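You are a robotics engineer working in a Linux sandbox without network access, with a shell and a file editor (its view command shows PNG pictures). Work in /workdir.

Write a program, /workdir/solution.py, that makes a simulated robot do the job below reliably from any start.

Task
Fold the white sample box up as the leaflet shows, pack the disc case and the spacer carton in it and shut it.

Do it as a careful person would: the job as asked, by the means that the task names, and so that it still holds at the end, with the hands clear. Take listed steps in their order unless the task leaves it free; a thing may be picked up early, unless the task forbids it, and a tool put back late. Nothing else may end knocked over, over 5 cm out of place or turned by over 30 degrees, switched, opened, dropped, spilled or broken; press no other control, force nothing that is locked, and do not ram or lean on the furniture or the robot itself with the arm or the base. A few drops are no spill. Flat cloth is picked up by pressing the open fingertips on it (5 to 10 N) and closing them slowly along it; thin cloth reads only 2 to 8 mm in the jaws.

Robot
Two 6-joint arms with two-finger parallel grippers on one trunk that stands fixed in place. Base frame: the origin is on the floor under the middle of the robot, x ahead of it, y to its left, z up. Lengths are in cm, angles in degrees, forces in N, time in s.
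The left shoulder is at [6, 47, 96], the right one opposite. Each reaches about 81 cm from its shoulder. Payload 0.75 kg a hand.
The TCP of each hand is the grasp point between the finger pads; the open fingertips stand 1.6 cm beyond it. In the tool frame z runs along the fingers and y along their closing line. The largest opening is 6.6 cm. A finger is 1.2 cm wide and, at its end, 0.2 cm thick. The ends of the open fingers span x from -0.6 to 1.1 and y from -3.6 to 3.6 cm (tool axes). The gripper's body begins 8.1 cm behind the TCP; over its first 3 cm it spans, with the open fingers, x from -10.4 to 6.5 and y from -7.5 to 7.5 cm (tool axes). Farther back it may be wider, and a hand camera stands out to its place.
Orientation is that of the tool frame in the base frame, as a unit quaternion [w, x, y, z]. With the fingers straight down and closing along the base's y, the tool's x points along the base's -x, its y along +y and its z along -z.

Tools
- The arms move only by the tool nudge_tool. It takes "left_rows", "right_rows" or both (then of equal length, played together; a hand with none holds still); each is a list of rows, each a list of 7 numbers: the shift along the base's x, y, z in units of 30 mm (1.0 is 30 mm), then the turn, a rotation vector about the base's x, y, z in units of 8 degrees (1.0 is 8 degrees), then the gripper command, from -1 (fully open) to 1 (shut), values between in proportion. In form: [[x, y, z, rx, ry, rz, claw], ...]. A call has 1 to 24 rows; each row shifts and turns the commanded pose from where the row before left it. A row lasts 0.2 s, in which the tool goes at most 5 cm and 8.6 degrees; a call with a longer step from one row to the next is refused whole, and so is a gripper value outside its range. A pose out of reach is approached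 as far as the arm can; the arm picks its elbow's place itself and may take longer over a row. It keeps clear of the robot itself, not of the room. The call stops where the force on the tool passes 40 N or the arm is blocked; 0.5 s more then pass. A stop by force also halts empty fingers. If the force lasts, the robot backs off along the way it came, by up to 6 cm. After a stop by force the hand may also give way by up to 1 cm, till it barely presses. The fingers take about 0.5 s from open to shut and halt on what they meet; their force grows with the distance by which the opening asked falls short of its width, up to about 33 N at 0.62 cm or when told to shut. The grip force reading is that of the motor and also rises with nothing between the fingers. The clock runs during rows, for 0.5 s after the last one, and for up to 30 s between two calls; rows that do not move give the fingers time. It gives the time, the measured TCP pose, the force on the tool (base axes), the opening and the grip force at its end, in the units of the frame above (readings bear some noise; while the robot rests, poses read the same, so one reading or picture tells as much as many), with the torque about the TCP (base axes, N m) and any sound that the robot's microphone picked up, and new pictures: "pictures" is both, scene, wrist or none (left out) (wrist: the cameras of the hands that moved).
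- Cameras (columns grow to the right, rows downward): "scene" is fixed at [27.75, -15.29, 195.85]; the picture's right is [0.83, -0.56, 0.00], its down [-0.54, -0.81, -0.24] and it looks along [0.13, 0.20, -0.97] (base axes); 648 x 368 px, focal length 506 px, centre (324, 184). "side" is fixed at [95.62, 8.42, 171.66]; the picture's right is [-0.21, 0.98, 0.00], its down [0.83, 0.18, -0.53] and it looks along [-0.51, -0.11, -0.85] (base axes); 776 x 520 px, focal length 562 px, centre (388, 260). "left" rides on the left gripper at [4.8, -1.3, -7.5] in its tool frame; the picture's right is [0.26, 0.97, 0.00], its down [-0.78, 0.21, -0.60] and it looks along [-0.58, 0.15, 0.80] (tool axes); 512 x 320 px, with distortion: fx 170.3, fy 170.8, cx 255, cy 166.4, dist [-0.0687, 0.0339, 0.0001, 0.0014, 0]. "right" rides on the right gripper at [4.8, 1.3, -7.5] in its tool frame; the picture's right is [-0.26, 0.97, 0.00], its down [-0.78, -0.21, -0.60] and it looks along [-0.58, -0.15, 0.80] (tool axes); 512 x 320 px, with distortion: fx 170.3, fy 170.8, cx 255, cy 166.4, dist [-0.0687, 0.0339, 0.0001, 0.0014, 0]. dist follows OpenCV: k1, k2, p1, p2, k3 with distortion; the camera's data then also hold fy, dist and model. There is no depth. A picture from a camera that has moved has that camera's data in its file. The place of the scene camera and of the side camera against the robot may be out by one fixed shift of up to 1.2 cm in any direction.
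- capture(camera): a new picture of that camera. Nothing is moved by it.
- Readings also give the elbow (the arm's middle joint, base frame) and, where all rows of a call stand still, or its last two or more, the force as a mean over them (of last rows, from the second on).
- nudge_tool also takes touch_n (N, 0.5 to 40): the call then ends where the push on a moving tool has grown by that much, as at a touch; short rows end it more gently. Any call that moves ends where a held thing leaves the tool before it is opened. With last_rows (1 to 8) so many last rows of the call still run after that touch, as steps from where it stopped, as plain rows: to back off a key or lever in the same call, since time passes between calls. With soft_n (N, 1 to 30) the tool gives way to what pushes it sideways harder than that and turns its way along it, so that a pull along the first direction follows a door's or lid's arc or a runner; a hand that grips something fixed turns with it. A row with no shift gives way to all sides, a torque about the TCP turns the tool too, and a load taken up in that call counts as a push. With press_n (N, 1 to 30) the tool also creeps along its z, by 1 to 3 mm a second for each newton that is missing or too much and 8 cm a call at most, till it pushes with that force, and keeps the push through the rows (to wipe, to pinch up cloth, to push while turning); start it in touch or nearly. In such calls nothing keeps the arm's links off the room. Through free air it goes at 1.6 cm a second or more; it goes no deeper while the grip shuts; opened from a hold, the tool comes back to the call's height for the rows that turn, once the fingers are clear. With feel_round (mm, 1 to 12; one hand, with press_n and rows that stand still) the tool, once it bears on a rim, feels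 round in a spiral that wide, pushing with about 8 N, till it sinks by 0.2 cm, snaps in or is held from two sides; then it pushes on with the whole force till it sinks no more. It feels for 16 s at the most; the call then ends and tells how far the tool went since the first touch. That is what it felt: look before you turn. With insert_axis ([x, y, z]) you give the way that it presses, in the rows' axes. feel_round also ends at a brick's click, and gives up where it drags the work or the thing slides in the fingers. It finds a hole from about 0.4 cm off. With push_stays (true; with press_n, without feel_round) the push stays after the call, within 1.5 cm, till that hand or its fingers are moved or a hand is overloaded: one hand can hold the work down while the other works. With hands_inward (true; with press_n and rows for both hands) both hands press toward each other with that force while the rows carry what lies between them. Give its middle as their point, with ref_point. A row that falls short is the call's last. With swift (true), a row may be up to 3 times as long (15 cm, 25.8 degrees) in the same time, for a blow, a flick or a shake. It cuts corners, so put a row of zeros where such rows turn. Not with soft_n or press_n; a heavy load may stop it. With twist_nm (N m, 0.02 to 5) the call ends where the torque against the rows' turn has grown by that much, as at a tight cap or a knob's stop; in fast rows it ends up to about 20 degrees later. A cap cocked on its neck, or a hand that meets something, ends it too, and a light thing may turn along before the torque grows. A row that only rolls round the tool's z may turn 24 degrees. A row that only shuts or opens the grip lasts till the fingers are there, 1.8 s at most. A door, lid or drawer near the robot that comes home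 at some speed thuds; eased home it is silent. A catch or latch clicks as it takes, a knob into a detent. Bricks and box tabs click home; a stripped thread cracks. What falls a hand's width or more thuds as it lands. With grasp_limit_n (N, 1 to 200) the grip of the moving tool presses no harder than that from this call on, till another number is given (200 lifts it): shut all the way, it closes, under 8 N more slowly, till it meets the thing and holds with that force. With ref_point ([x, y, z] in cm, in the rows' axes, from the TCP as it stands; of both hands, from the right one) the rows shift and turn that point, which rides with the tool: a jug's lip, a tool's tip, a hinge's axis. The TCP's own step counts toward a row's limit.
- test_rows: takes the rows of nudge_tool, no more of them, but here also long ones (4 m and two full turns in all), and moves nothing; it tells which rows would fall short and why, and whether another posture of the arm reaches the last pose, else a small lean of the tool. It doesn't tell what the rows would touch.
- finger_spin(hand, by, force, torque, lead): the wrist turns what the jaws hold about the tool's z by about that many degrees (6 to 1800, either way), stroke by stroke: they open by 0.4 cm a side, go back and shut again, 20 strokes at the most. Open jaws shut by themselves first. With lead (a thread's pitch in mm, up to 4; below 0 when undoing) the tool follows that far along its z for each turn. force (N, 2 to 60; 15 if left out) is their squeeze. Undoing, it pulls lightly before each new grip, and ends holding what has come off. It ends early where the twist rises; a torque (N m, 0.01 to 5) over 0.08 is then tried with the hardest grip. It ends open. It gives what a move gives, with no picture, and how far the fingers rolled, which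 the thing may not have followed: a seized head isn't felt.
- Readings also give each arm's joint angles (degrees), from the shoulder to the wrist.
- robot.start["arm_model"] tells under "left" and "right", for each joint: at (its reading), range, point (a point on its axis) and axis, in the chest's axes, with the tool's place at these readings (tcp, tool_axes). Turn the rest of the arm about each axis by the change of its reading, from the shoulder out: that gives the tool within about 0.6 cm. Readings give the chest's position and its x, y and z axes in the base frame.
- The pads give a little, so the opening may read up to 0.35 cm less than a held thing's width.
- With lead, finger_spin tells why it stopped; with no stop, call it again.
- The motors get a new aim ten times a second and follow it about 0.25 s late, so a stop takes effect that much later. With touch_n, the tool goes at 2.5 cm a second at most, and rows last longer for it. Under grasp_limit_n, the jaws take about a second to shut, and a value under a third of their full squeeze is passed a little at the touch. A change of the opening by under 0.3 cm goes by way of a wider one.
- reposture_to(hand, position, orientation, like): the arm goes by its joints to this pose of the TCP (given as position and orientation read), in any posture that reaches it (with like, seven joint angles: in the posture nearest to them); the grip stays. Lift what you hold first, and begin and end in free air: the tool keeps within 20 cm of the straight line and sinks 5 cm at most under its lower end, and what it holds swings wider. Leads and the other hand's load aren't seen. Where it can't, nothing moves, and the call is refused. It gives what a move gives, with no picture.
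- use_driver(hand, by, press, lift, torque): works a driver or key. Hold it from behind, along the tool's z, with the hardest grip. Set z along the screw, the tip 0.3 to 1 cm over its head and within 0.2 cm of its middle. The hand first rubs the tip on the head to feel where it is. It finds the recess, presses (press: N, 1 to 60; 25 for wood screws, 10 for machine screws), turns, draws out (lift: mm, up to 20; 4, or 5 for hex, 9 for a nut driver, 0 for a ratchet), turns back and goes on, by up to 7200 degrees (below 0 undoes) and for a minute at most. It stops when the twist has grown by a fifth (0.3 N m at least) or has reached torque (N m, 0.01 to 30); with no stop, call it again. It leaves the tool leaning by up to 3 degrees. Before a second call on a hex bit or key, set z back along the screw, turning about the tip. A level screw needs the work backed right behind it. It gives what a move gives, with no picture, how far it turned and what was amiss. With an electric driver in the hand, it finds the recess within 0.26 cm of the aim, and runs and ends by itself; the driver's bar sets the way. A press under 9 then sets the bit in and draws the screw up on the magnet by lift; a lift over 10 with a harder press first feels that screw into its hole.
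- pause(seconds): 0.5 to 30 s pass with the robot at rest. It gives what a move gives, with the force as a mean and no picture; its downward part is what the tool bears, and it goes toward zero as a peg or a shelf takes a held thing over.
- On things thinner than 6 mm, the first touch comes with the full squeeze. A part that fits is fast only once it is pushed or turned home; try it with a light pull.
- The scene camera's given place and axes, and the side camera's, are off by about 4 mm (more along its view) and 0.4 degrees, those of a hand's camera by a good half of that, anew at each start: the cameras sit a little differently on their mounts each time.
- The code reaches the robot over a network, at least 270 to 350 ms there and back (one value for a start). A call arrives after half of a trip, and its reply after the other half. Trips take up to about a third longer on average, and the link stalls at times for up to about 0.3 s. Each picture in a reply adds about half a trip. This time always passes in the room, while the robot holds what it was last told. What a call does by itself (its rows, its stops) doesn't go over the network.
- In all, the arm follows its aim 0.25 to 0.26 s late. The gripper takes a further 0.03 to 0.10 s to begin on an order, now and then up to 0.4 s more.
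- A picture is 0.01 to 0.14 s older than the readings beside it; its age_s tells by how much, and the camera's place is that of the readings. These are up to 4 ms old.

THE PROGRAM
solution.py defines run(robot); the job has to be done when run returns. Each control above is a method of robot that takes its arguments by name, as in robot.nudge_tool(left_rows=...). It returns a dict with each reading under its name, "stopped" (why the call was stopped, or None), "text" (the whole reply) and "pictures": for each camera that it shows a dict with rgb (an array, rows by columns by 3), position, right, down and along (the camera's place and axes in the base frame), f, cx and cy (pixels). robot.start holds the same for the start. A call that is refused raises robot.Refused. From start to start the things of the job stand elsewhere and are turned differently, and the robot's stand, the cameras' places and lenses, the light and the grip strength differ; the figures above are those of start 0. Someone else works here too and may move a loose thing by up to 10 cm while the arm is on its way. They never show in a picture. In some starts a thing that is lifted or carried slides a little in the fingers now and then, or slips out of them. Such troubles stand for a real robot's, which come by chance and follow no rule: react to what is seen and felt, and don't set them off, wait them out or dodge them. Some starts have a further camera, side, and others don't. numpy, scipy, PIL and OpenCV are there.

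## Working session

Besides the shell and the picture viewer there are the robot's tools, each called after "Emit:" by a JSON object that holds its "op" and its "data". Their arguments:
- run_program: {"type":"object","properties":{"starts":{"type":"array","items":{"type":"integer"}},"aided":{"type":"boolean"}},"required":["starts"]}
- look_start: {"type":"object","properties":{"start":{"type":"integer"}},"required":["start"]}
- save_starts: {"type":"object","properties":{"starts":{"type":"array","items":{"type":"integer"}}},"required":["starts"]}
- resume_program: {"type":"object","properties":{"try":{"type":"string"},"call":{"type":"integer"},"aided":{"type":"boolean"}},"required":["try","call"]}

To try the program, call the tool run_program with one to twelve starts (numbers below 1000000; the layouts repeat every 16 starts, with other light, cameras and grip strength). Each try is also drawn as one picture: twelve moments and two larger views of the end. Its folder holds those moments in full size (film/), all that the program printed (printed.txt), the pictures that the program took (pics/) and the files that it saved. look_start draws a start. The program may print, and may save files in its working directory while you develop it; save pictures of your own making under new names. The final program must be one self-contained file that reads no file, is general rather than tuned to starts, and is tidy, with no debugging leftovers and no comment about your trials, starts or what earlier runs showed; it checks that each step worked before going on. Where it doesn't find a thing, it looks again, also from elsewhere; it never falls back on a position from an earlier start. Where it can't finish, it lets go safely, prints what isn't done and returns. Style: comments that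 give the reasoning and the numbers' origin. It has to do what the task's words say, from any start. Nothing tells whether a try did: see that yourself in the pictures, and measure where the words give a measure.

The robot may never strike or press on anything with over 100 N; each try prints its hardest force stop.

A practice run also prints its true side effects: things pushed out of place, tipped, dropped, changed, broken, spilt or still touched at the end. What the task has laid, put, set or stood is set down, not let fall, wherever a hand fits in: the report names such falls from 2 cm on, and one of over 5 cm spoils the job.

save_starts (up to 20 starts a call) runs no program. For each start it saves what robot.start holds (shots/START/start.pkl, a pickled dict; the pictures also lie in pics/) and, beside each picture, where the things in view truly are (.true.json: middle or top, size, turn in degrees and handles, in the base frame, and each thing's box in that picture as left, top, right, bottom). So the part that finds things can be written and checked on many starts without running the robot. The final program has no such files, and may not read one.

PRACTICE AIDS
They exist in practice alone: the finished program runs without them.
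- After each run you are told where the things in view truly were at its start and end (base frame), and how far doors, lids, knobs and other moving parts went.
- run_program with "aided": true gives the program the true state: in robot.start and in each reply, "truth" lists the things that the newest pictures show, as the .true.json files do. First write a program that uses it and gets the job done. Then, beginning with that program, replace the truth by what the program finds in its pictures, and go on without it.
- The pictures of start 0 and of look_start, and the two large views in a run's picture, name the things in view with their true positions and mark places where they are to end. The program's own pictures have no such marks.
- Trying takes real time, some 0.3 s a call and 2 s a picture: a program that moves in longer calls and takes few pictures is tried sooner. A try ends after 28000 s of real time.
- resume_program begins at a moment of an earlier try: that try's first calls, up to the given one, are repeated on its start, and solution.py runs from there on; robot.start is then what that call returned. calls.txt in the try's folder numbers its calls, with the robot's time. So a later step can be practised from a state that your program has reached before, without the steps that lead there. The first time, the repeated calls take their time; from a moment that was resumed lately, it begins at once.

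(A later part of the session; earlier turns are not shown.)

```bash
cd /workdir; cat src/g_ways.py; cat dev/e_full.py dev/one dev/last dev/step
```

```text
# ---------------------------------------------------------------- the hands' poses at the box

SIDES = ("left side", "right side")
EARS = tuple(f"{side} {end} ear" for end in ("back", "front") for side in ("left", "right"))
LID_FLAPS = ("tuck", "left wing", "right wing")
FRONT, LID = ("front", "top", "inner"), ("back", "lid")
HOVER = 7.0
LID_UP = 82     # how far the back wall and the lid are raised before packing
LID_LOW = 26    # the angle to which the lid's weight then draws them back
HELD = 85       # a side is held at this angle while its ear is folded: past 92 the ear scrapes the blank
# For each kind of flap: its depth, where along its hinge it has that depth, and how far inside
# the hinge the planted fingertip stands (for the inner wall: on the narrow top of the wall).
EDGES = {"side": (5.11, np.arange(-7, 7.1, 1.75), 1.05), "inner": (4.94, (0,), 0.4),
         "wing": (4.32, np.arange(20.5, 28.6, 2), 1.2), "tuck": (4.31, np.arange(-6, 6.1, 2), 1.2)}


def edge_of(flap):
    return EDGES[flap.split()[-1]]


def straddle(flap, settings, inset, tilt, gap, lift=0.0):
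    """The pose with one fingertip planted inset inside a flap's hinge, and the other one a gap
    away toward the flap, raised by the angle tilt."""
    along, lean, flip = settings
    _, hinge, out, _ = PANELS[flap]
    axis = cross(out, EZ)
    planted = hinge * (1 - np.abs(axis)) + along * np.abs(axis) - inset * out + (CARD / 2 + lift) * EZ
    R = rot(axis, tilt) @ rot(out, lean) @ frame(-EZ, flip * out)
    corner = 0.48 * R[:, 0] * -np.sign(R[2, 0]) if lean else 0      # a leaning tip stands on its corner
    return planted + flip * R[:, 1] * gap / 2 - corner, R, gap


def straddle_role(flap, angles):
    _, spots, inset = edge_of(flap)
    stations = (inset, 0, OPEN, HOVER), (inset, 0, OPEN), (inset, 20, 6), (inset, 40, 5), (5.5, 0, OPEN), (5.5, 42, 4), (4, 42, 3)
    return Role([(0.1 * abs(along - np.mean(spots)) + 0.025 * lean ** 2, s, [straddle(flap, s, *at) for at in stations])
                 for along in spots for lean in (0, -8, 8, -15, 15) for flip in (1, -1) for s in [(along, lean, flip)]], angles)


def pinch_pose(settings, angles, lift=0.0):
    """The fingers on both faces of an upright flap, 2.2 cm down from its edge."""
    flap, along, lean, flip = settings
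    (depth, _, _), (_, hinge, out, _), (M, t) = edge_of(flap), PANELS[flap], fold(angles)[flap]
    axis = np.abs(cross(out, EZ))
    p = M @ (hinge * (1 - axis) + along * axis + (depth - 2.2) * out) + t
    return p + lift * EZ, M @ rot(EZ, lean) @ frame(-out, flip * EZ)


def pinch_role(flaps, angles, presses=False):
    """Pinches near the box's middle come first; they keep 3 cm off the ends of a flap's edge."""
    ways = []
    for flap in flaps:
        middle = np.mean(edge_of(flap)[1])
        for along in middle + (vec(-2.5, 0, 2.5) if "wing" in flap else vec(-5, -2.5, 0, 2.5, 5)):
            for s in [(flap, along, lean, flip) for lean in (0, -15, 15, -30, 30, -42, 42) for flip in (1, -1)]:
                poses = [(*pinch_pose(s, angles, lift), 3) for lift in (5, 0)]
                ways.append((abs(s[2]) / 20 + np.linalg.norm(poses[1][0]) / 8, s, poses))
    return Role(ways, angles, presses=presses)


def hold_role(spots, gap, angles, swept=()):
    """Both fingertips pressed on the blank at one of the spots (x, y, cost)."""
    ways = []
    for x, y, cost in spots:
        for yaw in range(0, 360, 30):
            for lean in (0, -18, 18, -33, 33):
                R = rot(EZ, yaw) @ rot(EY, lean) @ DOWN
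                p = vec(x, y, CARD + 0.48 * abs(R[2, 0]))
                fingers = hand_balls(p, R, gap)[:len(FINGERS)]
                if (cdist(fingers, standing(angles)).min(1, initial=9) > FINGERS[:, 3] + 0.5).all():
                    ways.append((cost + abs(lean) / 30, (p, R, gap), [(p + HOVER * EZ, R, gap), (p, R, gap)]))
    return Role(ways, angles, presses=True, swept=swept)


def against(point, normal, R, top):
    """The pose in which the shut fingers, tips near point, just touch a panel through that point
    from the side that its normal points to. The panel ends at the height top."""
    corners = np.array([(x, y, 0) for x in (-0.48, 0.48) for y in (-0.24, 0.24)]) @ R.T
    flanks = np.array([(x, y, -1) for x in (-0.35, 0.22) for y in (-0.39, 0.39)]) @ R.T
    rims = corners + flanks * ((top - point[2] - corners[:, 2]) / flanks[:, 2]).clip(0)[:, None]
    return point - normal * (np.vstack([corners, rims]) @ normal).min(), R, 0.0


def ear_pose(ear, R, side, angle, lift=0.0):
    """The shut fingers on the outer face of an ear that is folded by angle."""
    M, t = fold({PANELS[ear][0]: side, ear: angle})[ear]
    _, hinge, out, _ = PANELS[ear]
    point, top = (M @ vec(np.sign(hinge[0]) * x, hinge[1] + 3.7 * out[1], 0) + t for x in (12.5, 14.07))
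    p, R, gap = against(point, -M[:, 2], R, top[2])
    return p + lift * EZ, R, gap


def ear_role(ear, angles):
    ways = []
    for lean, toward in [(0, 0)] + [(lean, toward) for lean in (15, 28, 38) for toward in range(0, 360, 45)]:
        for yaw in range(0, 360, 60):
            R = rot(rot(EZ, toward) @ EX, lean) @ rot(EZ, yaw) @ DOWN
            stations = (-60, 4), (-60, 0), (0, 0), (45, 0), (90, 0), (150, 0), (70, 4)
            ways.append((lean / 12, R, [ear_pose(ear, R, HELD, *at) for at in stations]))
    return Role(ways, angles)


def front_pose(settings, u, z, tilt, gap):
    """The outer fingertip u in front of the front wall's hinge at the height z, with the hand
    leaning outward by tilt, so that the inner fingertip is the higher one."""
    along, lean, flip = settings
    R = rot(EX, tilt) @ rot(EY, lean) @ frame(-EZ, flip * EY)
    return vec(along, -9.15 - u, z + 0.48 * abs(R[2, 0])) + flip * R[:, 1] * gap / 2, R, gap


def spoke(radius, angle, side=0.0):
    """A point (u, z) on the front wall's outer face, or side farther out, when it stands at angle."""
    c, s = np.cos(np.radians(angle)), np.sin(np.radians(angle))
    return radius * vec(c, s) + (CARD / 2 + side) * vec(s, -c) + vec(0, CARD / 2)


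def front_pinch(settings, angle, lift=0.0):
    """The shut fingers on the standing inner wall, which is a handle on the front wall."""
    tilt = np.radians(0.75 * angle)
    u, z = spoke(5.78, angle, -CARD / 2) + 2.7 * vec(-np.sin(tilt), np.cos(tilt))
    return front_pose(settings, u, z + lift, -np.degrees(tilt), 0)


def front_lift(settings, angle):
    """The outer finger as a ramp under the front wall. Its face stands at 63 degrees, so up to
    that angle it carries the wall's end, and from there on the fingertip does."""
    u, z = spoke(4.2, angle) if angle > 63 else spoke(5.9, angle) - np.interp(angle, (10, 45), (0.6, 1.7)) * vec(0.45, 0.89)
    return front_pose(settings, u, max(z, 0.35), 32, OPEN)


def front_roll(settings, angle):
    """The outer fingertip on the front wall, and the inner one on the inner wall when that has
    been rolled over by angle (180: home). The two hinges act like one between them. The front
    wall is kept short of upright at first, lest it get between sides that still lean outward."""
    front, lever = np.interp(angle, (130, 165), (84, 90)), np.interp(angle, (110, 150), (3.4, 4.0))
    c, s = np.cos(np.radians(angle)), np.sin(np.radians(angle))
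    inner = spoke(5.55, front, -np.interp(angle, (140, 180), (0.35, 0.84))) + lever * vec(-s, c) + CARD / 2 * vec(c, s)
    tilt = np.interp(angle, (75, 85, 110, 130), (32, 27, 14, 0))
    u, z = spoke(inner[1] + (inner[0] - 0.5) * np.tan(np.radians(tilt)), front)
    gap = (u - inner[0]) / np.cos(np.radians(tilt))
    return front_pose(settings, u, inner[1] - gap * np.sin(np.radians(tilt)), tilt, gap)


def front_settings():
    """Only in the middle can the inner finger pass between the ears."""
    return [(abs(lean) / 8, (0, lean, flip)) for lean in (0, -10, 10, -20, 20) for flip in (1, -1)]


def raise_role(angles):
    return Role([(cost, s, [front_pinch(s, 0, 5), front_pinch(s, 0), front_pinch(s, 20), front_pinch(s, 42)])
                 for cost, s in front_settings()], angles)


def front_role(angles):
    return Role([(cost, s, [front_pose(s, 7, HOVER, 32, OPEN), front_pose(s, 7, 0.4, 32, OPEN), front_lift(s, 45), front_lift(s, 90),
                            front_roll(s, 120), front_roll(s, 180), front_pose(s, 1, HOVER, 0, 3)]) for cost, s in front_settings()], angles)


def latch_role(angles):
    """The shut fingers on the top of the rolled wall, with their flat ends across it."""
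    ways = []
    for x in (-7, -5.5, 5.5, 7):
        for lean in (0, 15, 28, 40):
            for across in (0, -15, 15, -28):
                for flip in (1, -1):
                    R = rot(EX, across) @ rot(EY, lean * np.sign(x)) @ frame(-EZ, flip * EX)
                    p = vec(x, -8.7, 5.39 + 0.24 * abs(R[2, 1]) + 0.3 * abs(R[2, 0]))
                    ways.append((lean / 25 + abs(across) / 15, (p, R), [(p + 4 * EZ, R, 0), (p, R, 0)]))
    return Role(ways, angles, np.s_[-2:-1, :], presses=True)


def lid_angles(total):
    """Lifted by its far end, the lid bends mostly at the foot of the back wall."""
    return {"back": 0.85 * total, "lid": 0.15 * total}


def lid_sweep(angles, states):
    """Points of the lid and its flaps in these states of back wall and lid."""
    points = np.vstack([standing({**angles, "back": back, "lid": lid})[::2] for back, lid in states])
    return points[points[:, 2] > 7]


def lid_pinch(settings, total, lift=0.0):
    """The fingers on a wing of the lid when that has risen by total. The hand follows only part
    of the turn; the wing swivels between the pads."""
    wing, first, last, flip = settings
    M, t = fold({**lid_angles(total), wing: 90})[wing]
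    R = rot(EX, first + (last - first) * total / LID_UP) @ frame(-EZ, flip * EX)
    return M @ vec(10.9 * PANELS[wing][2][0], 24.5, CARD / 2) + t + lift * M[:, 0] * PANELS[wing][2][0], R


def lift_role(angles):
    return Role([(abs(first) / 30 + abs(last - 25) / 20, s, [(*lid_pinch(s, *at), 3) for at in ((0, 5), (0, 0), (40, 0), (45, 4), (LID_UP, 0))])
                 for wing in LID_FLAPS[1:] for first in (0, -15, 15) for last in (15, 25, 35) for flip in (1, -1)
                 for s in [(wing, first, last, flip)]], angles)


def lid_push(settings, total, back=0.0):
    """The shut fingers behind the lid when that has turned by total, or so far back from there.

    While the lid overhangs, their flank pushes its end. Then their tips slide down to 6 cm from
    its hinge, which brings the back wall upright before the wings enter, and out again."""
    x, R = settings
    M, t = fold({"back": min(total, 90), "lid": max(total - 90, 0)})["lid"]
    if total < 88:
        end = M @ vec(x, 31.6, 0) + t
        p = against(end - 3 * EZ, EY, R, end[2])[0] + back * EY
    else:
        along = np.interp(total, (90, 104, 114, 128, 143), (14, 9, 6.2, 6.2, 9.5))
        p = M @ vec(x, 14.27 + along, -back - np.abs(M[:, 2] @ R) @ (0.48, 0.24, 0)) + t
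    return p, R, 0.0


def shut_role(angles):
    ways = []
    for x in (0, -4):
        for lean in (22, 32):
            for side in (0, -15):
                for yaw in (0, 90, 180, 270):
                    s = x, rot(EX, -lean) @ rot(EY, side) @ rot(EZ, -yaw) @ DOWN
                    ways.append((abs(x) / 8 + abs(side) / 15, s, [lid_push(s, *at) for at in ((LID_LOW, 2), (60, 0), (90, 0), (130, 0), (150, 0), (175, 0))]))
    return Role(ways, angles)


def steady_role(angles):
    """The shut fingers on top of the front wall, with the gripper outside the lid's sweep."""
    ways = []
    for x in (0, -4, 4):
        for lean in (15, 25, 35):
            for side in (0, -15):
                for yaw in (90, 270):
                    R = rot(EX, lean) @ rot(EY, side) @ rot(EZ, yaw) @ DOWN
                    p = vec(x, -8.9, 5.39 + np.abs(R[2, :2]) @ (0.48, 0.24)) + 0.3 * np.sign(R[1, 0]) * R[:, 0] * [1, 1, 0]
                    ways.append((abs(x) / 8 + abs(side) / 15 + lean / 40, (p, R, 0.0), [(p + HOVER * EZ, R, 0), (p, R, 0)]))
    return Role(ways, angles, presses=True, swept=lid_sweep(angles, [(90, lid) for lid in range(-30, 60, 8)]))


def grasp_pose(settings, lift=0.0):
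    """The fingers across a block that lies along x, so far off its middle toward the hand. The hand
    leans about the closing line and rolls only a little, since both pads have to reach down the
    block's sides."""
    (lean, off, roll), spin = settings
    R = rot(EZ, spin) @ rot(EX, roll) @ DOWN @ rot(EY, lean)
    return rot(EZ, spin) @ vec(off * np.sign(lean), 0, 0.75 + np.abs(R[2, :2]) @ (0.48, 1.2) + lift), R


def grasp_role(grips, angles, spot=np.zeros(3), lift=4.0, hands=HANDS):
    return Role([(abs(grip[0]) / 15 + grip[1] / 2 + abs(grip[2]) / 6, s,
                  [(spot + p, R, OPEN) for p, R in (grasp_pose(s, lift), grasp_pose(s))])
                 for grip in grips for spin in (0, 180) for s in [(grip, spin)]], angles, hands=hands)


def rake_role(size, out):
    """The shut fingers pressed behind the face of a block that looks toward out, and drawn back by
    4.5 cm. If they reach only its top, the block follows about half of that."""
    ways = []
    for lean, toward in [(0, 0)] + [(lean, toward) for lean in (25, 38, 46) for toward in range(0, 360, 15)]:
        for yaw in (90, 270):
            R = rot(EZ, toward) @ rot(EX, lean) @ rot(EZ, yaw) @ DOWN
            edge = (out / 2 + EZ) * size
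            for cost, p in ((0, against(edge - 0.5 * EZ, out, R, size[2])[0]), (5, edge - 0.9 * out + 0.48 * abs(R[2, 0]) * EZ)):
                ways.append((cost + lean / 20, (p, R, out), [(p + shift, R, 0.0) for shift in (3 * EZ, 0, -4.5 * out)]))
    return Role(ways, {})


def make_roles():
    """For each step, in the leaflet's order, what it asks of one hand or of two."""
    angles, roles = dict.fromkeys(SIDES, 90), {}
    for side in SIDES:
        roles[side] = [straddle_role(side, {**angles, side: 0})]
    for ear in EARS:
        roles[ear] = [ear_role(ear, angles), pinch_role([PANELS[ear][0]], angles, True)]
        angles[ear] = 85
    roles["inner"] = [straddle_role("inner", angles)]
    on_floor = hold_role([(x, y, abs(y - 3.5)) for x in (-2, 0, 2) for y in (2.5, 4, 5.5)], 2.0, angles)
    roles["raise"] = [raise_role(angles), on_floor]
    roles["front"] = [front_role(angles), on_floor, latch_role(angles)]
    angles.update(front=90, top=90, inner=90)
    for flap in LID_FLAPS:
        roles[flap] = [straddle_role(flap, angles)]
        angles[flap] = 95
    swept = lid_sweep(angles, [lid_angles(total).values() for total in (40, 60, LID_UP)])
    roles["back"] = [lift_role(angles), hold_role([(x, y, abs(y + 2) / 3) for x in (-3, 0, 3) for y in (-4, -2, 0)], 2.0, angles, swept)]
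    roles["lid"] = [shut_role(angles), steady_role(angles)]
    return roles
_perform=Job.perform
def perform(g,step):
    save(g,step.replace(' ','_'),True); n=g.robot.n; print('==== #%d'%n,step); _perform(g,step); DONE.append('%s %d'%(''.join(w[0] for w in step.split()) if ' ' in step else step,g.robot.n-n))
Job.perform=perform
_reloc=Folder.relocate
def reloc(g,steps):
    _reloc(g,steps); DONE.append('[%.0f,%.0f,%.0f]'%(*g.tracker.x[:2],np.degrees(g.tracker.x[3])))
Folder.relocate=reloc
_rec=Job.recover
def rec(g,step):
    DONE.append('STOP@%d'%g.robot.n); _rec(g,step)
Job.recover=rec
DONE=[]
LIMIT=1700
class Enough(Exception): pass
_call=Rig.call
def call(g,*a,**k):
    if g.robot.n>LIMIT: raise Enough('limit')
    return _call(g,*a,**k)
Rig.call=call
def run(robot):
    g=None
    try:
        g=setup(robot,Job); g.work()
    except (Failed,Enough) as e: print('FAILED #%d'%g.robot.n if g else 'FAILED',e)
    except Exception:
        import traceback; print(traceback.format_exc()[-190:])
        print(traceback.format_exc()); print(traceback.format_exc()[-190:])
    finally:
        builtins.print(' '.join(DONE)); flush(1)
#!/bin/bash
# one statefile nsteps [maxcalls] [extra python]
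cd /workdir; cat dev/e_full.py > dev/e.py; cat >> dev/e.py <<EOF
_p2=Job.perform
def perform2(g,step):
    _p2(g,step)
    if len([d for d in DONE if d[0] not in '[S'])>=$2: raise Enough('done')
Job.perform=perform2
_s2=setup
def setup(robot,cls):
    global LIMIT
    g=_s2(robot,cls); LIMIT=g.robot.n+${3:-300}
    $4
    return g
EOF
dev/build.sh $1
#!/bin/bash
# last hingeRegex grepRegex [maxlines] [run]
f=$(ls -d /workdir/runs/${4:-*}* | tail -1)/out.txt
grep -v "look#" $f | grep -E "${2:-.}" | python3 -c "
import sys,re
keep=sys.argv[1]
for l in list(sys.stdin)[:int(sys.argv[2])]:
    l=re.sub(r' ([A-Za-z]+)=-?\d+',lambda m:m[0] if re.fullmatch(keep,m[1]) else '',l.rstrip())
    l=re.sub(r'np\.\w+\(([^)]*)\)|array',lambda m:m[1] or '',l); l=re.sub(r'\(the readings are.*| box -?[\d.]+ -?[\d.]+ 0$','',l); print(re.sub(' +',' ',l)[:170])" "$1" ${3:-40}
#!/bin/bash
# step run stepname keepregex [maxlines]
awk -v s="$2" '/^====/{n=$0; sub(/^==== #[0-9]+ /,"",n); p=(n==s)} p' runs/$1/out.txt | grep -v "look#" | python3 -c "
import sys,re
keep=sys.argv[1]
for l in sys.stdin:
    l=re.sub(r' ([A-Za-z]+)=-?\d+',lambda m:m[0] if re.fullmatch(keep,m[1]) else '',l.rstrip())
    l=re.sub(r'np\.\w+\(([^)]*)\)|array',lambda m:m[1] or '',l); print(re.sub(' +',' ',l)[:210])" "$3" | head -${4:-30}
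```

```bash
cd /workdir; cat src/a_base.py src/b_arm.py src/e_rig.py; cat dev/devlib.py dev/common.py
```

```text
"""Folds the white sample box, packs the disc case and the spacer carton, and shuts the lid.

Units are cm, N and degrees, except for joint angles and filter states (radians).
"""
import re
from collections import Counter
from contextlib import suppress

import cv2
import numpy as np
from scipy.ndimage import binary_dilation, binary_erosion, gaussian_filter1d, map_coordinates, maximum_filter1d
from scipy.spatial.distance import cdist
from scipy.spatial.transform import Rotation

EX, EY, EZ = np.eye(3)
HANDS = ("left", "right")


class Failed(Exception):
    """A step that could not be done; its text is printed at the end."""


class Stopped(Failed):
    """The robot ended a move by itself."""


def vec(*values):
    return np.array(values, float)


def unit(v):
    v = np.asarray(v, float)
    return v / np.linalg.norm(v)


def turn(rotvec):
    """Rotation matrix of a rotation vector in radians."""
    return cv2.Rodrigues(np.asarray(rotvec, float))[0]


def rot(axis, degrees):
    return turn(unit(axis) * np.radians(degrees))


def rotvec(matrix):
    return Rotation.from_matrix(matrix).as_rotvec()


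def cross(a, b):
    """Like np.cross for arrays of 3-vectors, but several times faster on small ones."""
    return a[..., [1, 2, 0]] * b[..., [2, 0, 1]] - a[..., [2, 0, 1]] * b[..., [1, 2, 0]]


def frame(z, y):
    """Tool axes with the fingers along z and their closing line as near to y as may be."""
    z = unit(z)
    y = unit(np.asarray(y, float) - z * np.dot(y, z))
    return np.array([cross(y, z), y, z]).T


def wrap(degrees):
    return (degrees + 180) % 360 - 180


# ---------------------------------------------------------------- the arms

JOINTS = [0, 1, 3, 4, 5, 6]     # the third of the seven readings belongs to no joint
TIP = vec(0.37, 0, 1.6)         # midway between the fingertips, from the TCP; x as the pictures show it
OPEN = 6.6
# Joint stiffness in N cm per radian, measured as motor torque over (aim - reading).
STIFFNESS = vec(8600, 26500, 22700, 2000, 10000, 1000)


# The gripper as balls: centre (tool axes, from the point between the fingertips) and radius.
BODY = np.array([(0, 4.9, -12, 2.8), (0, -4.9, -12, 2.8), (0, 0, -12.5, 3.2), (-8.3, 0, -12.9, 3.2),
                 (-4, 0, -14, 3), (4.4, 0, -9.8, 2.3), (0, 0, -17, 3.5), (0, 0, -22, 4)])
FINGERS = np.array([(0, s * 0.6 * r, z, r) for s in (1, -1) for z, r in ((-0.7, 0.6), (-3, 1.2), (-6.5, 1.9))])
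RADII = np.r_[FINGERS[:, 3], BODY[:, 3], [3.8] * 6, 4.5]      # the last seven: forearm and elbow
IS_BODY = slice(len(FINGERS), len(FINGERS) + len(BODY))
DOWN = frame(-EZ, EY)


def hand_balls(p, R, gap):
    """Centres of the balls of fingers and gripper, for one pose or an array of them."""
    apart = np.r_[np.sign(FINGERS[:, 1]), np.zeros(len(BODY))][:, None] * EY / 2
    local = np.vstack([FINGERS, BODY])[:, :3] + apart * np.asarray(gap)[..., None, None]
    return p[..., None, :] + local @ np.swapaxes(R, -1, -2)


def arm_balls(hand, elbow):
    wrist = hand[..., -1:, :]
    return np.concatenate([hand, wrist + (elbow[..., None, :] - wrist) * np.arange(1, 8)[:, None] / 7], -2)


class Arm:
    """Kinematics of one arm, and the aim that its motors were last given.

    A pose is that of the point midway between the fingertips. With all readings at zero the arm
    points straight up, and its joints turn about z, y, y, z, y, z.
    """

    def __init__(self, name, start):
        model = start["arm_model"][name]
        home, axes, points = (np.array(model[k], float)[JOINTS] for k in ("at", "axis", "point"))
        self.name = name
        self.sense = np.sign(axes[0, 2])            # the left arm is the mirror image of the right
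        self.shoulder = points[1] + start["chest position"]
        self.upper = (points[2] - points[1]) @ rot(EZ, self.sense * home[0]) @ rot(EY, home[1]) * [1, 0, 1]
        self.forearm = np.linalg.norm(points[4] - points[2])
        self.hand = TIP + EZ * np.linalg.norm(model["tcp"] - points[4])
        self.limits = np.radians(model["range"])[JOINTS]
        self.error = np.zeros(6)     # true joint angles minus read ones, as the cameras tell
        self.trim = np.zeros((2, 6))  # what the feed-forward has missed, going down and going up
        self.heading = np.zeros(6)   # per joint, -1..1: the side on which friction is being met
        self.came = np.zeros(6)      # the heading with which the last move ended
        self.opening = OPEN          # as asked
        self.held = np.zeros((0, 3))  # points on what it carries, in the tool's axes
        self.read(start)
        self.knows = "nothing"       # of the aim that the motors have: "aim", "roughly" or "nothing"
        self.stay()

    def stay(self):
        """Makes the arm's present readings its goal."""
        self.goal, self.heading = self.q.copy(), np.zeros(6)
        self.load, self.twist = np.zeros((2, 3))    # force and torque that the hand is asked to exert
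        self.aim = self.aim_for(self.goal, self.load)

    def links(self, q):
        """Pose, and the direction of and a point on each joint's axis, for one posture or many."""
        up = self.sense * EZ
        R, p = np.eye(3), self.shoulder
        axes, points = np.empty((2, *q.shape, 3))
        for i, (axis, link) in enumerate(((up, 0 * EZ), (EY, self.upper), (EY, EZ * self.forearm), (up, 0 * EZ),
                                          (EY, 0 * EZ), (up, self.hand))):
            axes[..., i, :], points[..., i, :] = R @ axis, p
            K, angle = cross(np.eye(3), axis), q[..., i, None, None]
            R = R @ (np.eye(3) + np.sin(angle) * K + (1 - np.cos(angle)) * (K @ K))
            p = p + R @ link
        return p, R, axes, points

    def fk(self, q):
        p, R, axes, points = self.links(q)
        return p, R, np.vstack([cross(axes, p - points).T, axes.T])

    def ik(self, p, R):
        """Joint angles for one pose or an array of them, elbow up and wrist pitched forward.

        Also the elbow's place, and by how much the arm could reach farther (below 0: too far).
        """
        x, y, z = np.moveaxis(p - R @ self.hand - self.shoulder, -1, 0)
        out, upper, slant = np.hypot(x, y), np.linalg.norm(self.upper), np.arctan2(self.upper[0], self.upper[2])
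        cosine = np.clip((out ** 2 + z ** 2 - upper ** 2 - self.forearm ** 2) / (2 * upper * self.forearm), -1, 1)
        waist, bend = np.arctan2(y, x), np.arccos(cosine)
        lift = np.arctan2(out, z) - np.arctan2(self.forearm * np.sin(bend), upper + self.forearm * cosine)

        def heading(pitch):
            return np.stack([np.cos(waist) * np.sin(pitch), np.sin(waist) * np.sin(pitch), np.cos(pitch)], -1)

        ahead, under = heading(lift + bend), heading(lift + bend + np.pi / 2)
        M = np.stack([under, cross(ahead, under), ahead], -2) @ R
        roll, spin = np.arctan2(M[..., 1, 2], M[..., 0, 2]), np.arctan2(M[..., 2, 1], -M[..., 2, 0])
        q = np.stack([waist * self.sense, lift - slant, bend + slant, roll * self.sense,
                      np.arccos(np.clip(M[..., 2, 2], -1, 1)), spin * self.sense], -1)
        return q, self.shoulder + upper * heading(lift), upper + self.forearm - np.hypot(out, z)

    def read(self, reply):
        """The joint readings are rounded to 0.1 degree (1 mm); the pose readings are finer."""
        w, x, y, z = reply[self.name + "_orientation"]
        R = Rotation.from_quat([x, y, z, w]).as_matrix()
        p = np.array(reply[self.name + "_position"]) + R @ TIP
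        q = np.radians(reply[self.name + "_joint angles"])[JOINTS]
        p1, R1, J = self.fk(q)
        weight = vec(1, 1, 1, 10, 10, 10)
        J = J * weight[:, None]
        self.q = q + np.linalg.solve(J.T @ J + np.eye(6), J.T @ (np.r_[p - p1, rotvec(R @ R1.T)] * weight))
        self.gap = reply[self.name + "_opening"]
        self.force, self.torque = np.array(reply[self.name + "_force"]), 100 * np.array(reply[self.name + "_moment"])

    def grips(self):
        return self.gap > self.opening + 0.3

    def pose(self):
        """Where the fingertips truly are, as far as is known."""
        return self.fk(self.q + self.error)[:2]

    def target(self):
        return self.fk(self.goal + self.error)[:2]

    def balls(self, q):
        p, R, _, points = self.links(q + self.error)
        return arm_balls(hand_balls(p, R, self.gap), points[..., 2, :])

    def slack(self, q):
        """Sag and friction of each joint, as the angle by which the aim has to lead.

        Fitted to free moves; the shoulder's share grows with the lever of the hand's weight.
        """
        p, R, axes, points = self.links(q)
        lever = cross(axes[1], p - 13.6 * R[:, 2] - points[1])[2] / 50
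        sag = vec(0, 0.47 + 1.73 * lever, -0.35, 0, 0, 0)
        friction = vec(0.12, 0.17 + 0.76 * abs(lever), 0.5, 0.25, 0.3, 0.25)
        return np.radians(sag), np.radians(friction)

    @staticmethod
    def sides(heading):
        return np.array([1 - heading, 1 + heading]) / 2

    def aim_for(self, q, load):
        sag, friction = self.slack(q)
        push = self.fk(q)[2].T @ np.r_[load, self.twist] / STIFFNESS
        return self.fk(q + sag + friction * self.heading + push + (self.trim * self.sides(self.heading)).sum(0))[:2]

    def learn(self):
        """After a move in free air: adjusts the feed-forward by what the arm has missed."""
        miss = self.goal - self.q
        self.trim = np.clip(self.trim + 0.7 * miss * self.sides(self.came) * np.abs(self.came), -0.02, 0.02)

    def lead_to(self, q, opening, load):
        """The aim (place, axes, opening) that brings the arm to rest at the readings q."""
        self.heading = np.clip(self.heading + (q - self.goal) / np.radians(0.08), -1, 1)
        self.goal, self.opening, self.load = q, opening, load
        return (*self.aim_for(q, load), opening)

    def lead_to_rest(self):
        """A joint whose aim stays at the edge of its friction creeps on by 1 mm a second. So
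        the aim waits one row for the arm to arrive and then returns to the middle."""
        wait = self.lead_to(self.goal, self.opening, self.load)
        self.came, self.heading = self.heading, np.zeros(6)
        return [wait, self.lead_to(self.goal, self.opening, self.load)]


def rows_between(before, aim):
    """The rows (mostly one) that lead from one aim to the next."""
    (p0, R0), (p1, R1, opening) = before[:2], aim
    shift = (p1 - R1 @ TIP) - (p0 - R0 @ TIP)
    spin = np.degrees(rotvec(R1 @ R0.T))
    n = int(max(np.linalg.norm(shift) / 4.9, np.linalg.norm(spin) / 8.5)) + 1
    claw = float(np.clip(1 - 2 * opening / OPEN, -1, 1))
    return [[*map(float, shift / 3 / n), *map(float, spin / 8 / n), claw]] * n

# ---------------------------------------------------------------- moving

class Rig:
    """Both arms, the cameras and the tracker."""

    def __init__(self, robot):
        self.robot = robot
        self.arms = {hand: Arm(hand, robot.start) for hand in HANDS}
        self.tracker = Tracker(self.arms)
        self.reply = robot.start
        self.clicks = 0

    def call(self, control, **arguments):
        self.reply = reply = getattr(self.robot, control)(**arguments)
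        self.clicks += sum(line.count("click") for line in reply["text"].splitlines() if line.startswith("heard"))
        for hand, arm in self.arms.items():
            arm.read(reply)
            self.tracker.age(hand)

    def resend(self, hand):
        """Gives a hand its aim anew. Rows are relative, and a stop puts the aims of both hands
        back to where the hands then are, which is known only to about a centimetre."""
        arm = self.arms[hand]
        p, R = arm.aim[:2]
        x, y, z, w = Rotation.from_matrix(R).as_quat().tolist()
        try:
            self.call("reposture_to", hand=hand, position=(p - R @ TIP).tolist(), orientation=[w, x, y, z],
                      like=np.insert(np.degrees(arm.q), 2, 0).tolist())
            arm.knows = "aim" if not self.reply["stopped"] else "nothing"
        except self.robot.Refused:      # too near the other arm; rows can still lead away from there
            if arm.knows == "nothing":
                arm.aim, arm.knows = arm.fk(arm.q)[:2], "roughly"

    def aims(self, hand, way, step=2.0):
        """Aims along waypoints (place, axes, opening, load); None keeps a value as it is."""
        arm, aims = self.arms[hand], []
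        for point in way:
            now = (*arm.target(), arm.opening, arm.load)
            p, R, opening, load = (b if a is None else a for a, b in zip([*point] + [None] * 4, now))
            spin = rotvec(R @ now[1].T)
            n = int(max(np.linalg.norm(p - now[0]) / step, np.degrees(np.linalg.norm(spin)) / min(7, 3.5 * step))) + 1
            for s in np.arange(1, n + 1) / n:
                q, _, spare = arm.ik(now[0] + s * (p - now[0]), turn(s * spin) @ now[1])
                q = arm.goal + (q - arm.error - arm.goal + np.pi) % (2 * np.pi) - np.pi
                if spare < 0:
                    raise Stopped("a pose is out of the %s arm's reach" % hand)
                aims.append(arm.lead_to(q, now[2] + s * (opening - now[2]), now[3] + s * (load - now[3])))
        return aims + arm.lead_to_rest()

    def play(self, hand, aims, **options):
        """Sends aims as rows. Fingers that fold a flap touch and leave it as if they had lost a
        held thing; that stop is passed over unless the hand is carrying something."""
        arm = self.arms[hand]
        while aims:
            for each in HANDS:
                if self.arms[each].knows != "aim":
                    self.resend(each)
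            legs = [rows_between(*pair) for pair in zip([arm.aim] + aims, aims[:24])]
            ends = np.cumsum([len(leg) for leg in legs])
            n = np.searchsorted(ends, 24, "right")
            self.call("nudge_tool", **{hand + "_rows": sum(legs[:n], [])}, **options)
            stop = self.reply["stopped"]
            if stop:
                for each in HANDS:
                    self.arms[each].knows = "nothing"
                if len(arm.held) or "left the tool" not in stop:
                    arm.stay()
                    raise Stopped(stop)
                row = re.search(r"row (\d+)", stop)
                n = np.clip(np.searchsorted(ends, int(row[1]) if row else 24) + 1, 1, n)
            if "out of reach" in self.reply["text"]:
                arm.knows = "nothing"
            arm.aim, aims = aims[n - 1], aims[n:]
            if len(arm.held) and not arm.grips():
                arm.stay()
                raise Stopped("the %s hand has lost what it held" % hand)

    def move(self, hand, *way, step=2.0, **options):
        self.play(hand, self.aims(hand, way, step), **options)

    def withdraw(self, hand, opening=None):
        """Opens a hand a little and takes it out of the work from wherever it has stopped. The
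        lower fingertip stays in its place meanwhile, as it may stand on something."""
        arm = self.arms[hand]
        (p, R), arm.opening, arm.twist = arm.pose(), arm.gap, np.zeros(3)
        opening = min(OPEN, arm.gap + 1) if opening is None else opening
        p = p + 0.3 * EZ + R[:, 1] * np.clip(4 * R[2, 1], -1, 1) * (opening - arm.gap) / 2
        self.move(hand, (p, R, opening, 0 * EZ), (), (p + 2 * EZ - 2 * R[:, 2],), (p + 5.5 * EZ - 2 * R[:, 2],), step=1.2)

    def settle(self, hand, p=None, R=None, within=0.13):
        """Brings a hand in free air to rest at its target."""
        arm = self.arms[hand]
        p0, R0 = arm.target()
        p, R = p0 if p is None else p, R0 if R is None else R
        if np.linalg.norm(p - p0) > 0.02 or np.linalg.norm(R - R0) > 0.002:
            self.move(hand, (p, R))
        for _ in range(3):
            if np.linalg.norm(arm.pose()[0] - p) < within:
                break
            arm.learn()
            arm.goal = arm.q.copy()
            self.move(hand, (p, R))

    def picture(self, camera):
        view = View(camera, self.robot.capture(camera=camera)["pictures"][camera])
        self.tracker.hide(view)
        return view

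    def look(self, camera, guesses=None):
        view = self.picture(camera)
        if camera in HANDS and self.arms[camera].gap > OPEN - 0.05 and not self.arms[camera].load.any():
            self.tracker.find_fingers(view)
        self.tracker.scan(view, guesses or {})
        return view


# ================================================================ development only
import pickle, base64, zlib, time
np.set_printoptions(precision=2,suppress=True,linewidth=220)
TN={'front wall':'front','wall top':'top','inner wall':'inner','back wall':'back','lid flap':'tuck','left lid wing':'left wing','right lid wing':'right wing'}
def short(n):
    n=n.replace('white sample box','box').replace('box ',''); return TN.get(n,n)
class Spy:
    """Wraps the robot: keeps truth, counts calls, logs."""
    def __init__(s,robot):
        s.robot=robot; s.start=robot.start; s.Refused=robot.Refused; s.T={}; s.n=0; s.L=[]; s.rig=None; s.note(robot.start)
    def note(s,r):
        for t in r.get('truth') or []: s.T[short(t['name'])]=t
    def __getattr__(s,name):
        f=getattr(s.robot,name)
        def g(**kw):
            r=f(**kw); s.n+=1; s.note(r)
            if name!='capture':
                extra=[x for x in r['text'].split('\n') if not x.startswith(('left_','right_','chest','t:','stops so far','right joints','left joints'))]
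                if extra: print('   #%d'%s.n,' | '.join(extra)[:260])
                if s.rig: s.L.append(dict(n=s.n,name=name,r={k:v for k,v in r.items() if k not in('pictures','text','truth')},hands=[h for h in HANDS if h+'_rows' in kw or kw.get('hand')==h],
                    arms={h:dict(aim=a.aim,goal=a.goal,heading=a.heading,load=a.load,error=a.error) for h,a in s.rig.arms.items()}))
            return r
        return g
    def dump(s): pickle.dump((s.start.get('arm_model'),s.L),open('log.pkl','wb'))
    def angles(s): return {k:t['now'] for k,t in s.T.items() if 'now' in t}
def fmt(d,lim=0.7): return ' '.join('%s=%.0f'%(''.join(w[0] for w in k.split()).upper() if ' ' in k else k,v) for k,v in d.items() if abs(v)>lim)
def W(g,*p):
    B,c=g.tracker.box(); return c+B@vec(*p)
def inbox(g,p):
    B,c=g.tracker.box(); return (p-c)@B
def rep(g,h,tag=''):
    a=g.arms[h]; B,c=g.tracker.box(); p,R=a.pose(); T=g.robot.T.get('box')
    print('#%d'%g.robot.n,tag,h[0],'tip',inbox(g,p),'miss',(p-a.target()[0])@B,'F',(a.force@B).round(1),'gap',a.gap,g.reply[h+'_grip_force'],fmt(g.robot.angles()),T and (T['centre'][:2],T['yaw'],T['tilt']))
def truth_angles(g,sd=1.):
    for k,v in g.robot.angles().items():
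        if k in HINGES: g.tracker.expect(k,v,sd if abs(v)>.5 else .2)
def truth_box(g):
    T=g.robot.T['box']; g.tracker.x[:4]=[*T['centre'][:2],74,np.radians(T['yaw'])]
def draw(g,view,name):
    im=view.rgb[...,::-1].astype('u1'); im=cv2.resize(im,None,fx=2,fy=2,interpolation=cv2.INTER_CUBIC); uv,found,_=g.tracker.last
    for u,f in zip(uv,found): cv2.circle(im,(int(u[0]*2+1),int(u[1]*2+1)),1,(0,200,0) if f else (0,0,255),-1)
    cv2.imwrite(name+'.jpg',im)
def begin(robot,cls=None):
    spy=Spy(robot); cls=cls or Rig
    if 'STATE' in globals() and robot.start['t']>0:
        d,spy.n,T=dec(pickle.loads(zlib.decompress(base64.b64decode(STATE))),{}); g=cls.__new__(cls); g.__dict__.update(d); g.robot=spy; spy.T={**T,**spy.T}; g.resumed=True; g.carried=None; g.__dict__.setdefault('set',{}); g.__dict__.setdefault('clicks',0); g.roles=make_roles(); [(a.__dict__.setdefault('knows','aim' if a.__dict__.get('sure',True) else 'nothing'),a.__dict__.setdefault('held',np.zeros((0,3))),a.__dict__.setdefault('twist',np.zeros(3))) for a in g.arms.values()]
    else: g=cls(spy); g.resumed=False
    spy.rig=g; return g
def save(g,name,quiet=False):
    r=g.robot; d={k:v for k,v in g.__dict__.items() if k not in('robot','roles','carried')}; d['reply']={k:v for k,v in d['reply'].items() if k not in('pictures','truth')}
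    open('state_%s.pkl'%name,'wb').write(dumps((d,r.n,r.T))); quiet or print('STATE',name,'call',r.n)
def enc(o,memo):
    if type(o).__name__ in('Arm','Tracker','Item','Solid') :
        if id(o) not in memo: memo[id(o)]=m={'__cls__':type(o).__name__}; m.update({k:enc(v,memo) for k,v in o.__dict__.items()})
        return memo[id(o)]
    if isinstance(o,dict): return {k:enc(v,memo) for k,v in o.items()}
    if isinstance(o,(list,tuple)): return type(o)(enc(v,memo) for v in o)
    return o
def dec(o,memo):
    if isinstance(o,dict) and '__cls__' in o:
        if id(o) not in memo:
            c=globals()[o['__cls__']]; memo[id(o)]=m=c.__new__(c); m.__dict__.update({k:dec(v,memo) for k,v in o.items() if k!='__cls__'})
        return memo[id(o)]
    if isinstance(o,dict): return {k:dec(v,memo) for k,v in o.items()}
    if isinstance(o,(list,tuple)): return type(o)(dec(v,memo) for v in o)
    return o
def dumps(o): return pickle.dumps(enc(o,{}))
_look=Rig.look
def look(g,camera,*a,**k):
    arm=g.arms.get(camera); p0=arm and inbox(g,arm.pose()[0]); T=g.tracker
    v=_look(g,camera,*a,**k); draw(g,v,'v%03d%s'%(g.robot.n,camera[0]))
    if g.__dict__.get('quiet'): pass
    elif arm: print('   look#%d'%g.robot.n,camera[0],'%.2f %d'%(g.tracker.share,g.tracker.count),'moved',inbox(g,arm.pose()[0])-p0)
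    else: print('   look#%d'%g.robot.n,camera,'%.2f %d'%(g.tracker.share,g.tracker.count),T.x[:3],np.degrees(T.x[3]).round(1))
    return v
Rig.look=look
def note(g,tag,h,v):
    a=g.arms[h]; B,c=g.tracker.box()
    if tag.startswith(('located','in hand','set','gripped')): print('   #%d'%g.robot.n,tag,'%.1f'%v,'gap %.2f'%a.gap,*[(it.name[:4],it.c-g.robot.T[it.name]['centre'],round((it.yaw()-g.robot.T[it.name]['yaw']+90)%180-90),g.robot.T[it.name]['tilt']) for it in g.items if it.name in g.robot.T and np.linalg.norm(it.c-a.pose()[0])<12]); return
    if 'box' not in g.robot.T: print('   #%d %s %.1f'%(g.robot.n,tag,v),'gap %.2f'%a.gap); return
    print('   #%d %s %.1f'%(g.robot.n,tag,v),'gap %.2f g%.0f'%(a.gap,g.reply[h+'_grip_force']),'F',(a.force@B).round(0),'miss',(a.pose()[0]-a.target()[0])@B,fmt(g.robot.angles()),'box',*g.robot.T['box']['centre'][:2],g.robot.T['box']['tilt'])
Folder.note=note
USE_TRUTH=False
_measure=Folder.measure
def measure(g,hand,guesses,*a,**k):
    _measure(g,hand,guesses,*a,**k); A=g.tracker.angles(); T=g.robot.angles(); b=g.robot.T.get('box')
    print('#%d measured'%g.robot.n,*['%s guess %.0f seen %.1f+-%.1f true %.1f;'%(n,v[0],A[n],np.degrees(g.tracker.P[g.tracker.index(n),g.tracker.index(n)]**.5),T.get(n,-99)) for n,v in guesses.items()],'fit %.2f %d'%(g.tracker.share,g.tracker.count),b and 'box off %s %.1f'%(g.tracker.x[:2]-b['centre'][:2],np.degrees(g.tracker.x[3])-b['yaw']))
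    if USE_TRUTH:
        for n in HINGES:
            if n in T and abs(T[n]-A[n])>3: g.tracker.expect(n,T[n],1.5)
    save(g,str(g.robot.n),True)
Folder.measure=measure
_choose=Folder.choose
def choose(g,*roles,**k):
    r=_choose(g,*roles,**k); print('#%d chose'%g.robot.n,*[(h,s if isinstance(s,tuple) and np.isscalar(s[1]) else (s[0],-s[1][:,2].round(2),s[1][:,1].round(2)) if isinstance(s,tuple) else (-s[:,2].round(2),s[:,1].round(2))) for h,s in r]); return r
Folder.choose=choose
def report(g):
    T=g.robot.T
    if 'box' not in T: return
    print('box',g.tracker.x[:2]-T['box']['centre'][:2],'%.2f'%g.tracker.x[2],'%.1f'%wrap(np.degrees(g.tracker.x[3])-T['box']['yaw']),'leaflet %.1f'%g.leaflet_score,*([g.leaflet[0][:2]-T['leaflet']['centre'][:2],'%.0f'%wrap(g.leaflet[1]-T['leaflet']['yaw'])] if 'leaflet' in T else []),
      *[(it.c-T[it.name]['centre']) for it in g.items if it.name in T],list(g.solids)[2:],*[np.degrees(a.error) for a in g.arms.values()])
def setup(robot,cls):
    g=begin(robot,cls); g.quiet=0
    if not g.resumed: g.survey(); report(g); save(g,'cal')
    return g

import builtins
_lines=[]
def print(*a):
    _lines.append(' '.join(map(str,a)))
def flush(n=3):
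    open('out.txt','w').write('\n'.join(_lines)+'\n'); builtins.print('\n'.join(l[:200] for l in _lines[-n:]))
_travel=Planner.travel
def travel(g,h,*a,**k):
    t=time.process_time(); _travel(g,h,*a,**k)
    if g.lack>0: print('   #%d travel lack %.1f'%(g.robot.n,g.lack),h,'%.1fs'%(time.process_time()-t))
Planner.travel=travel
```

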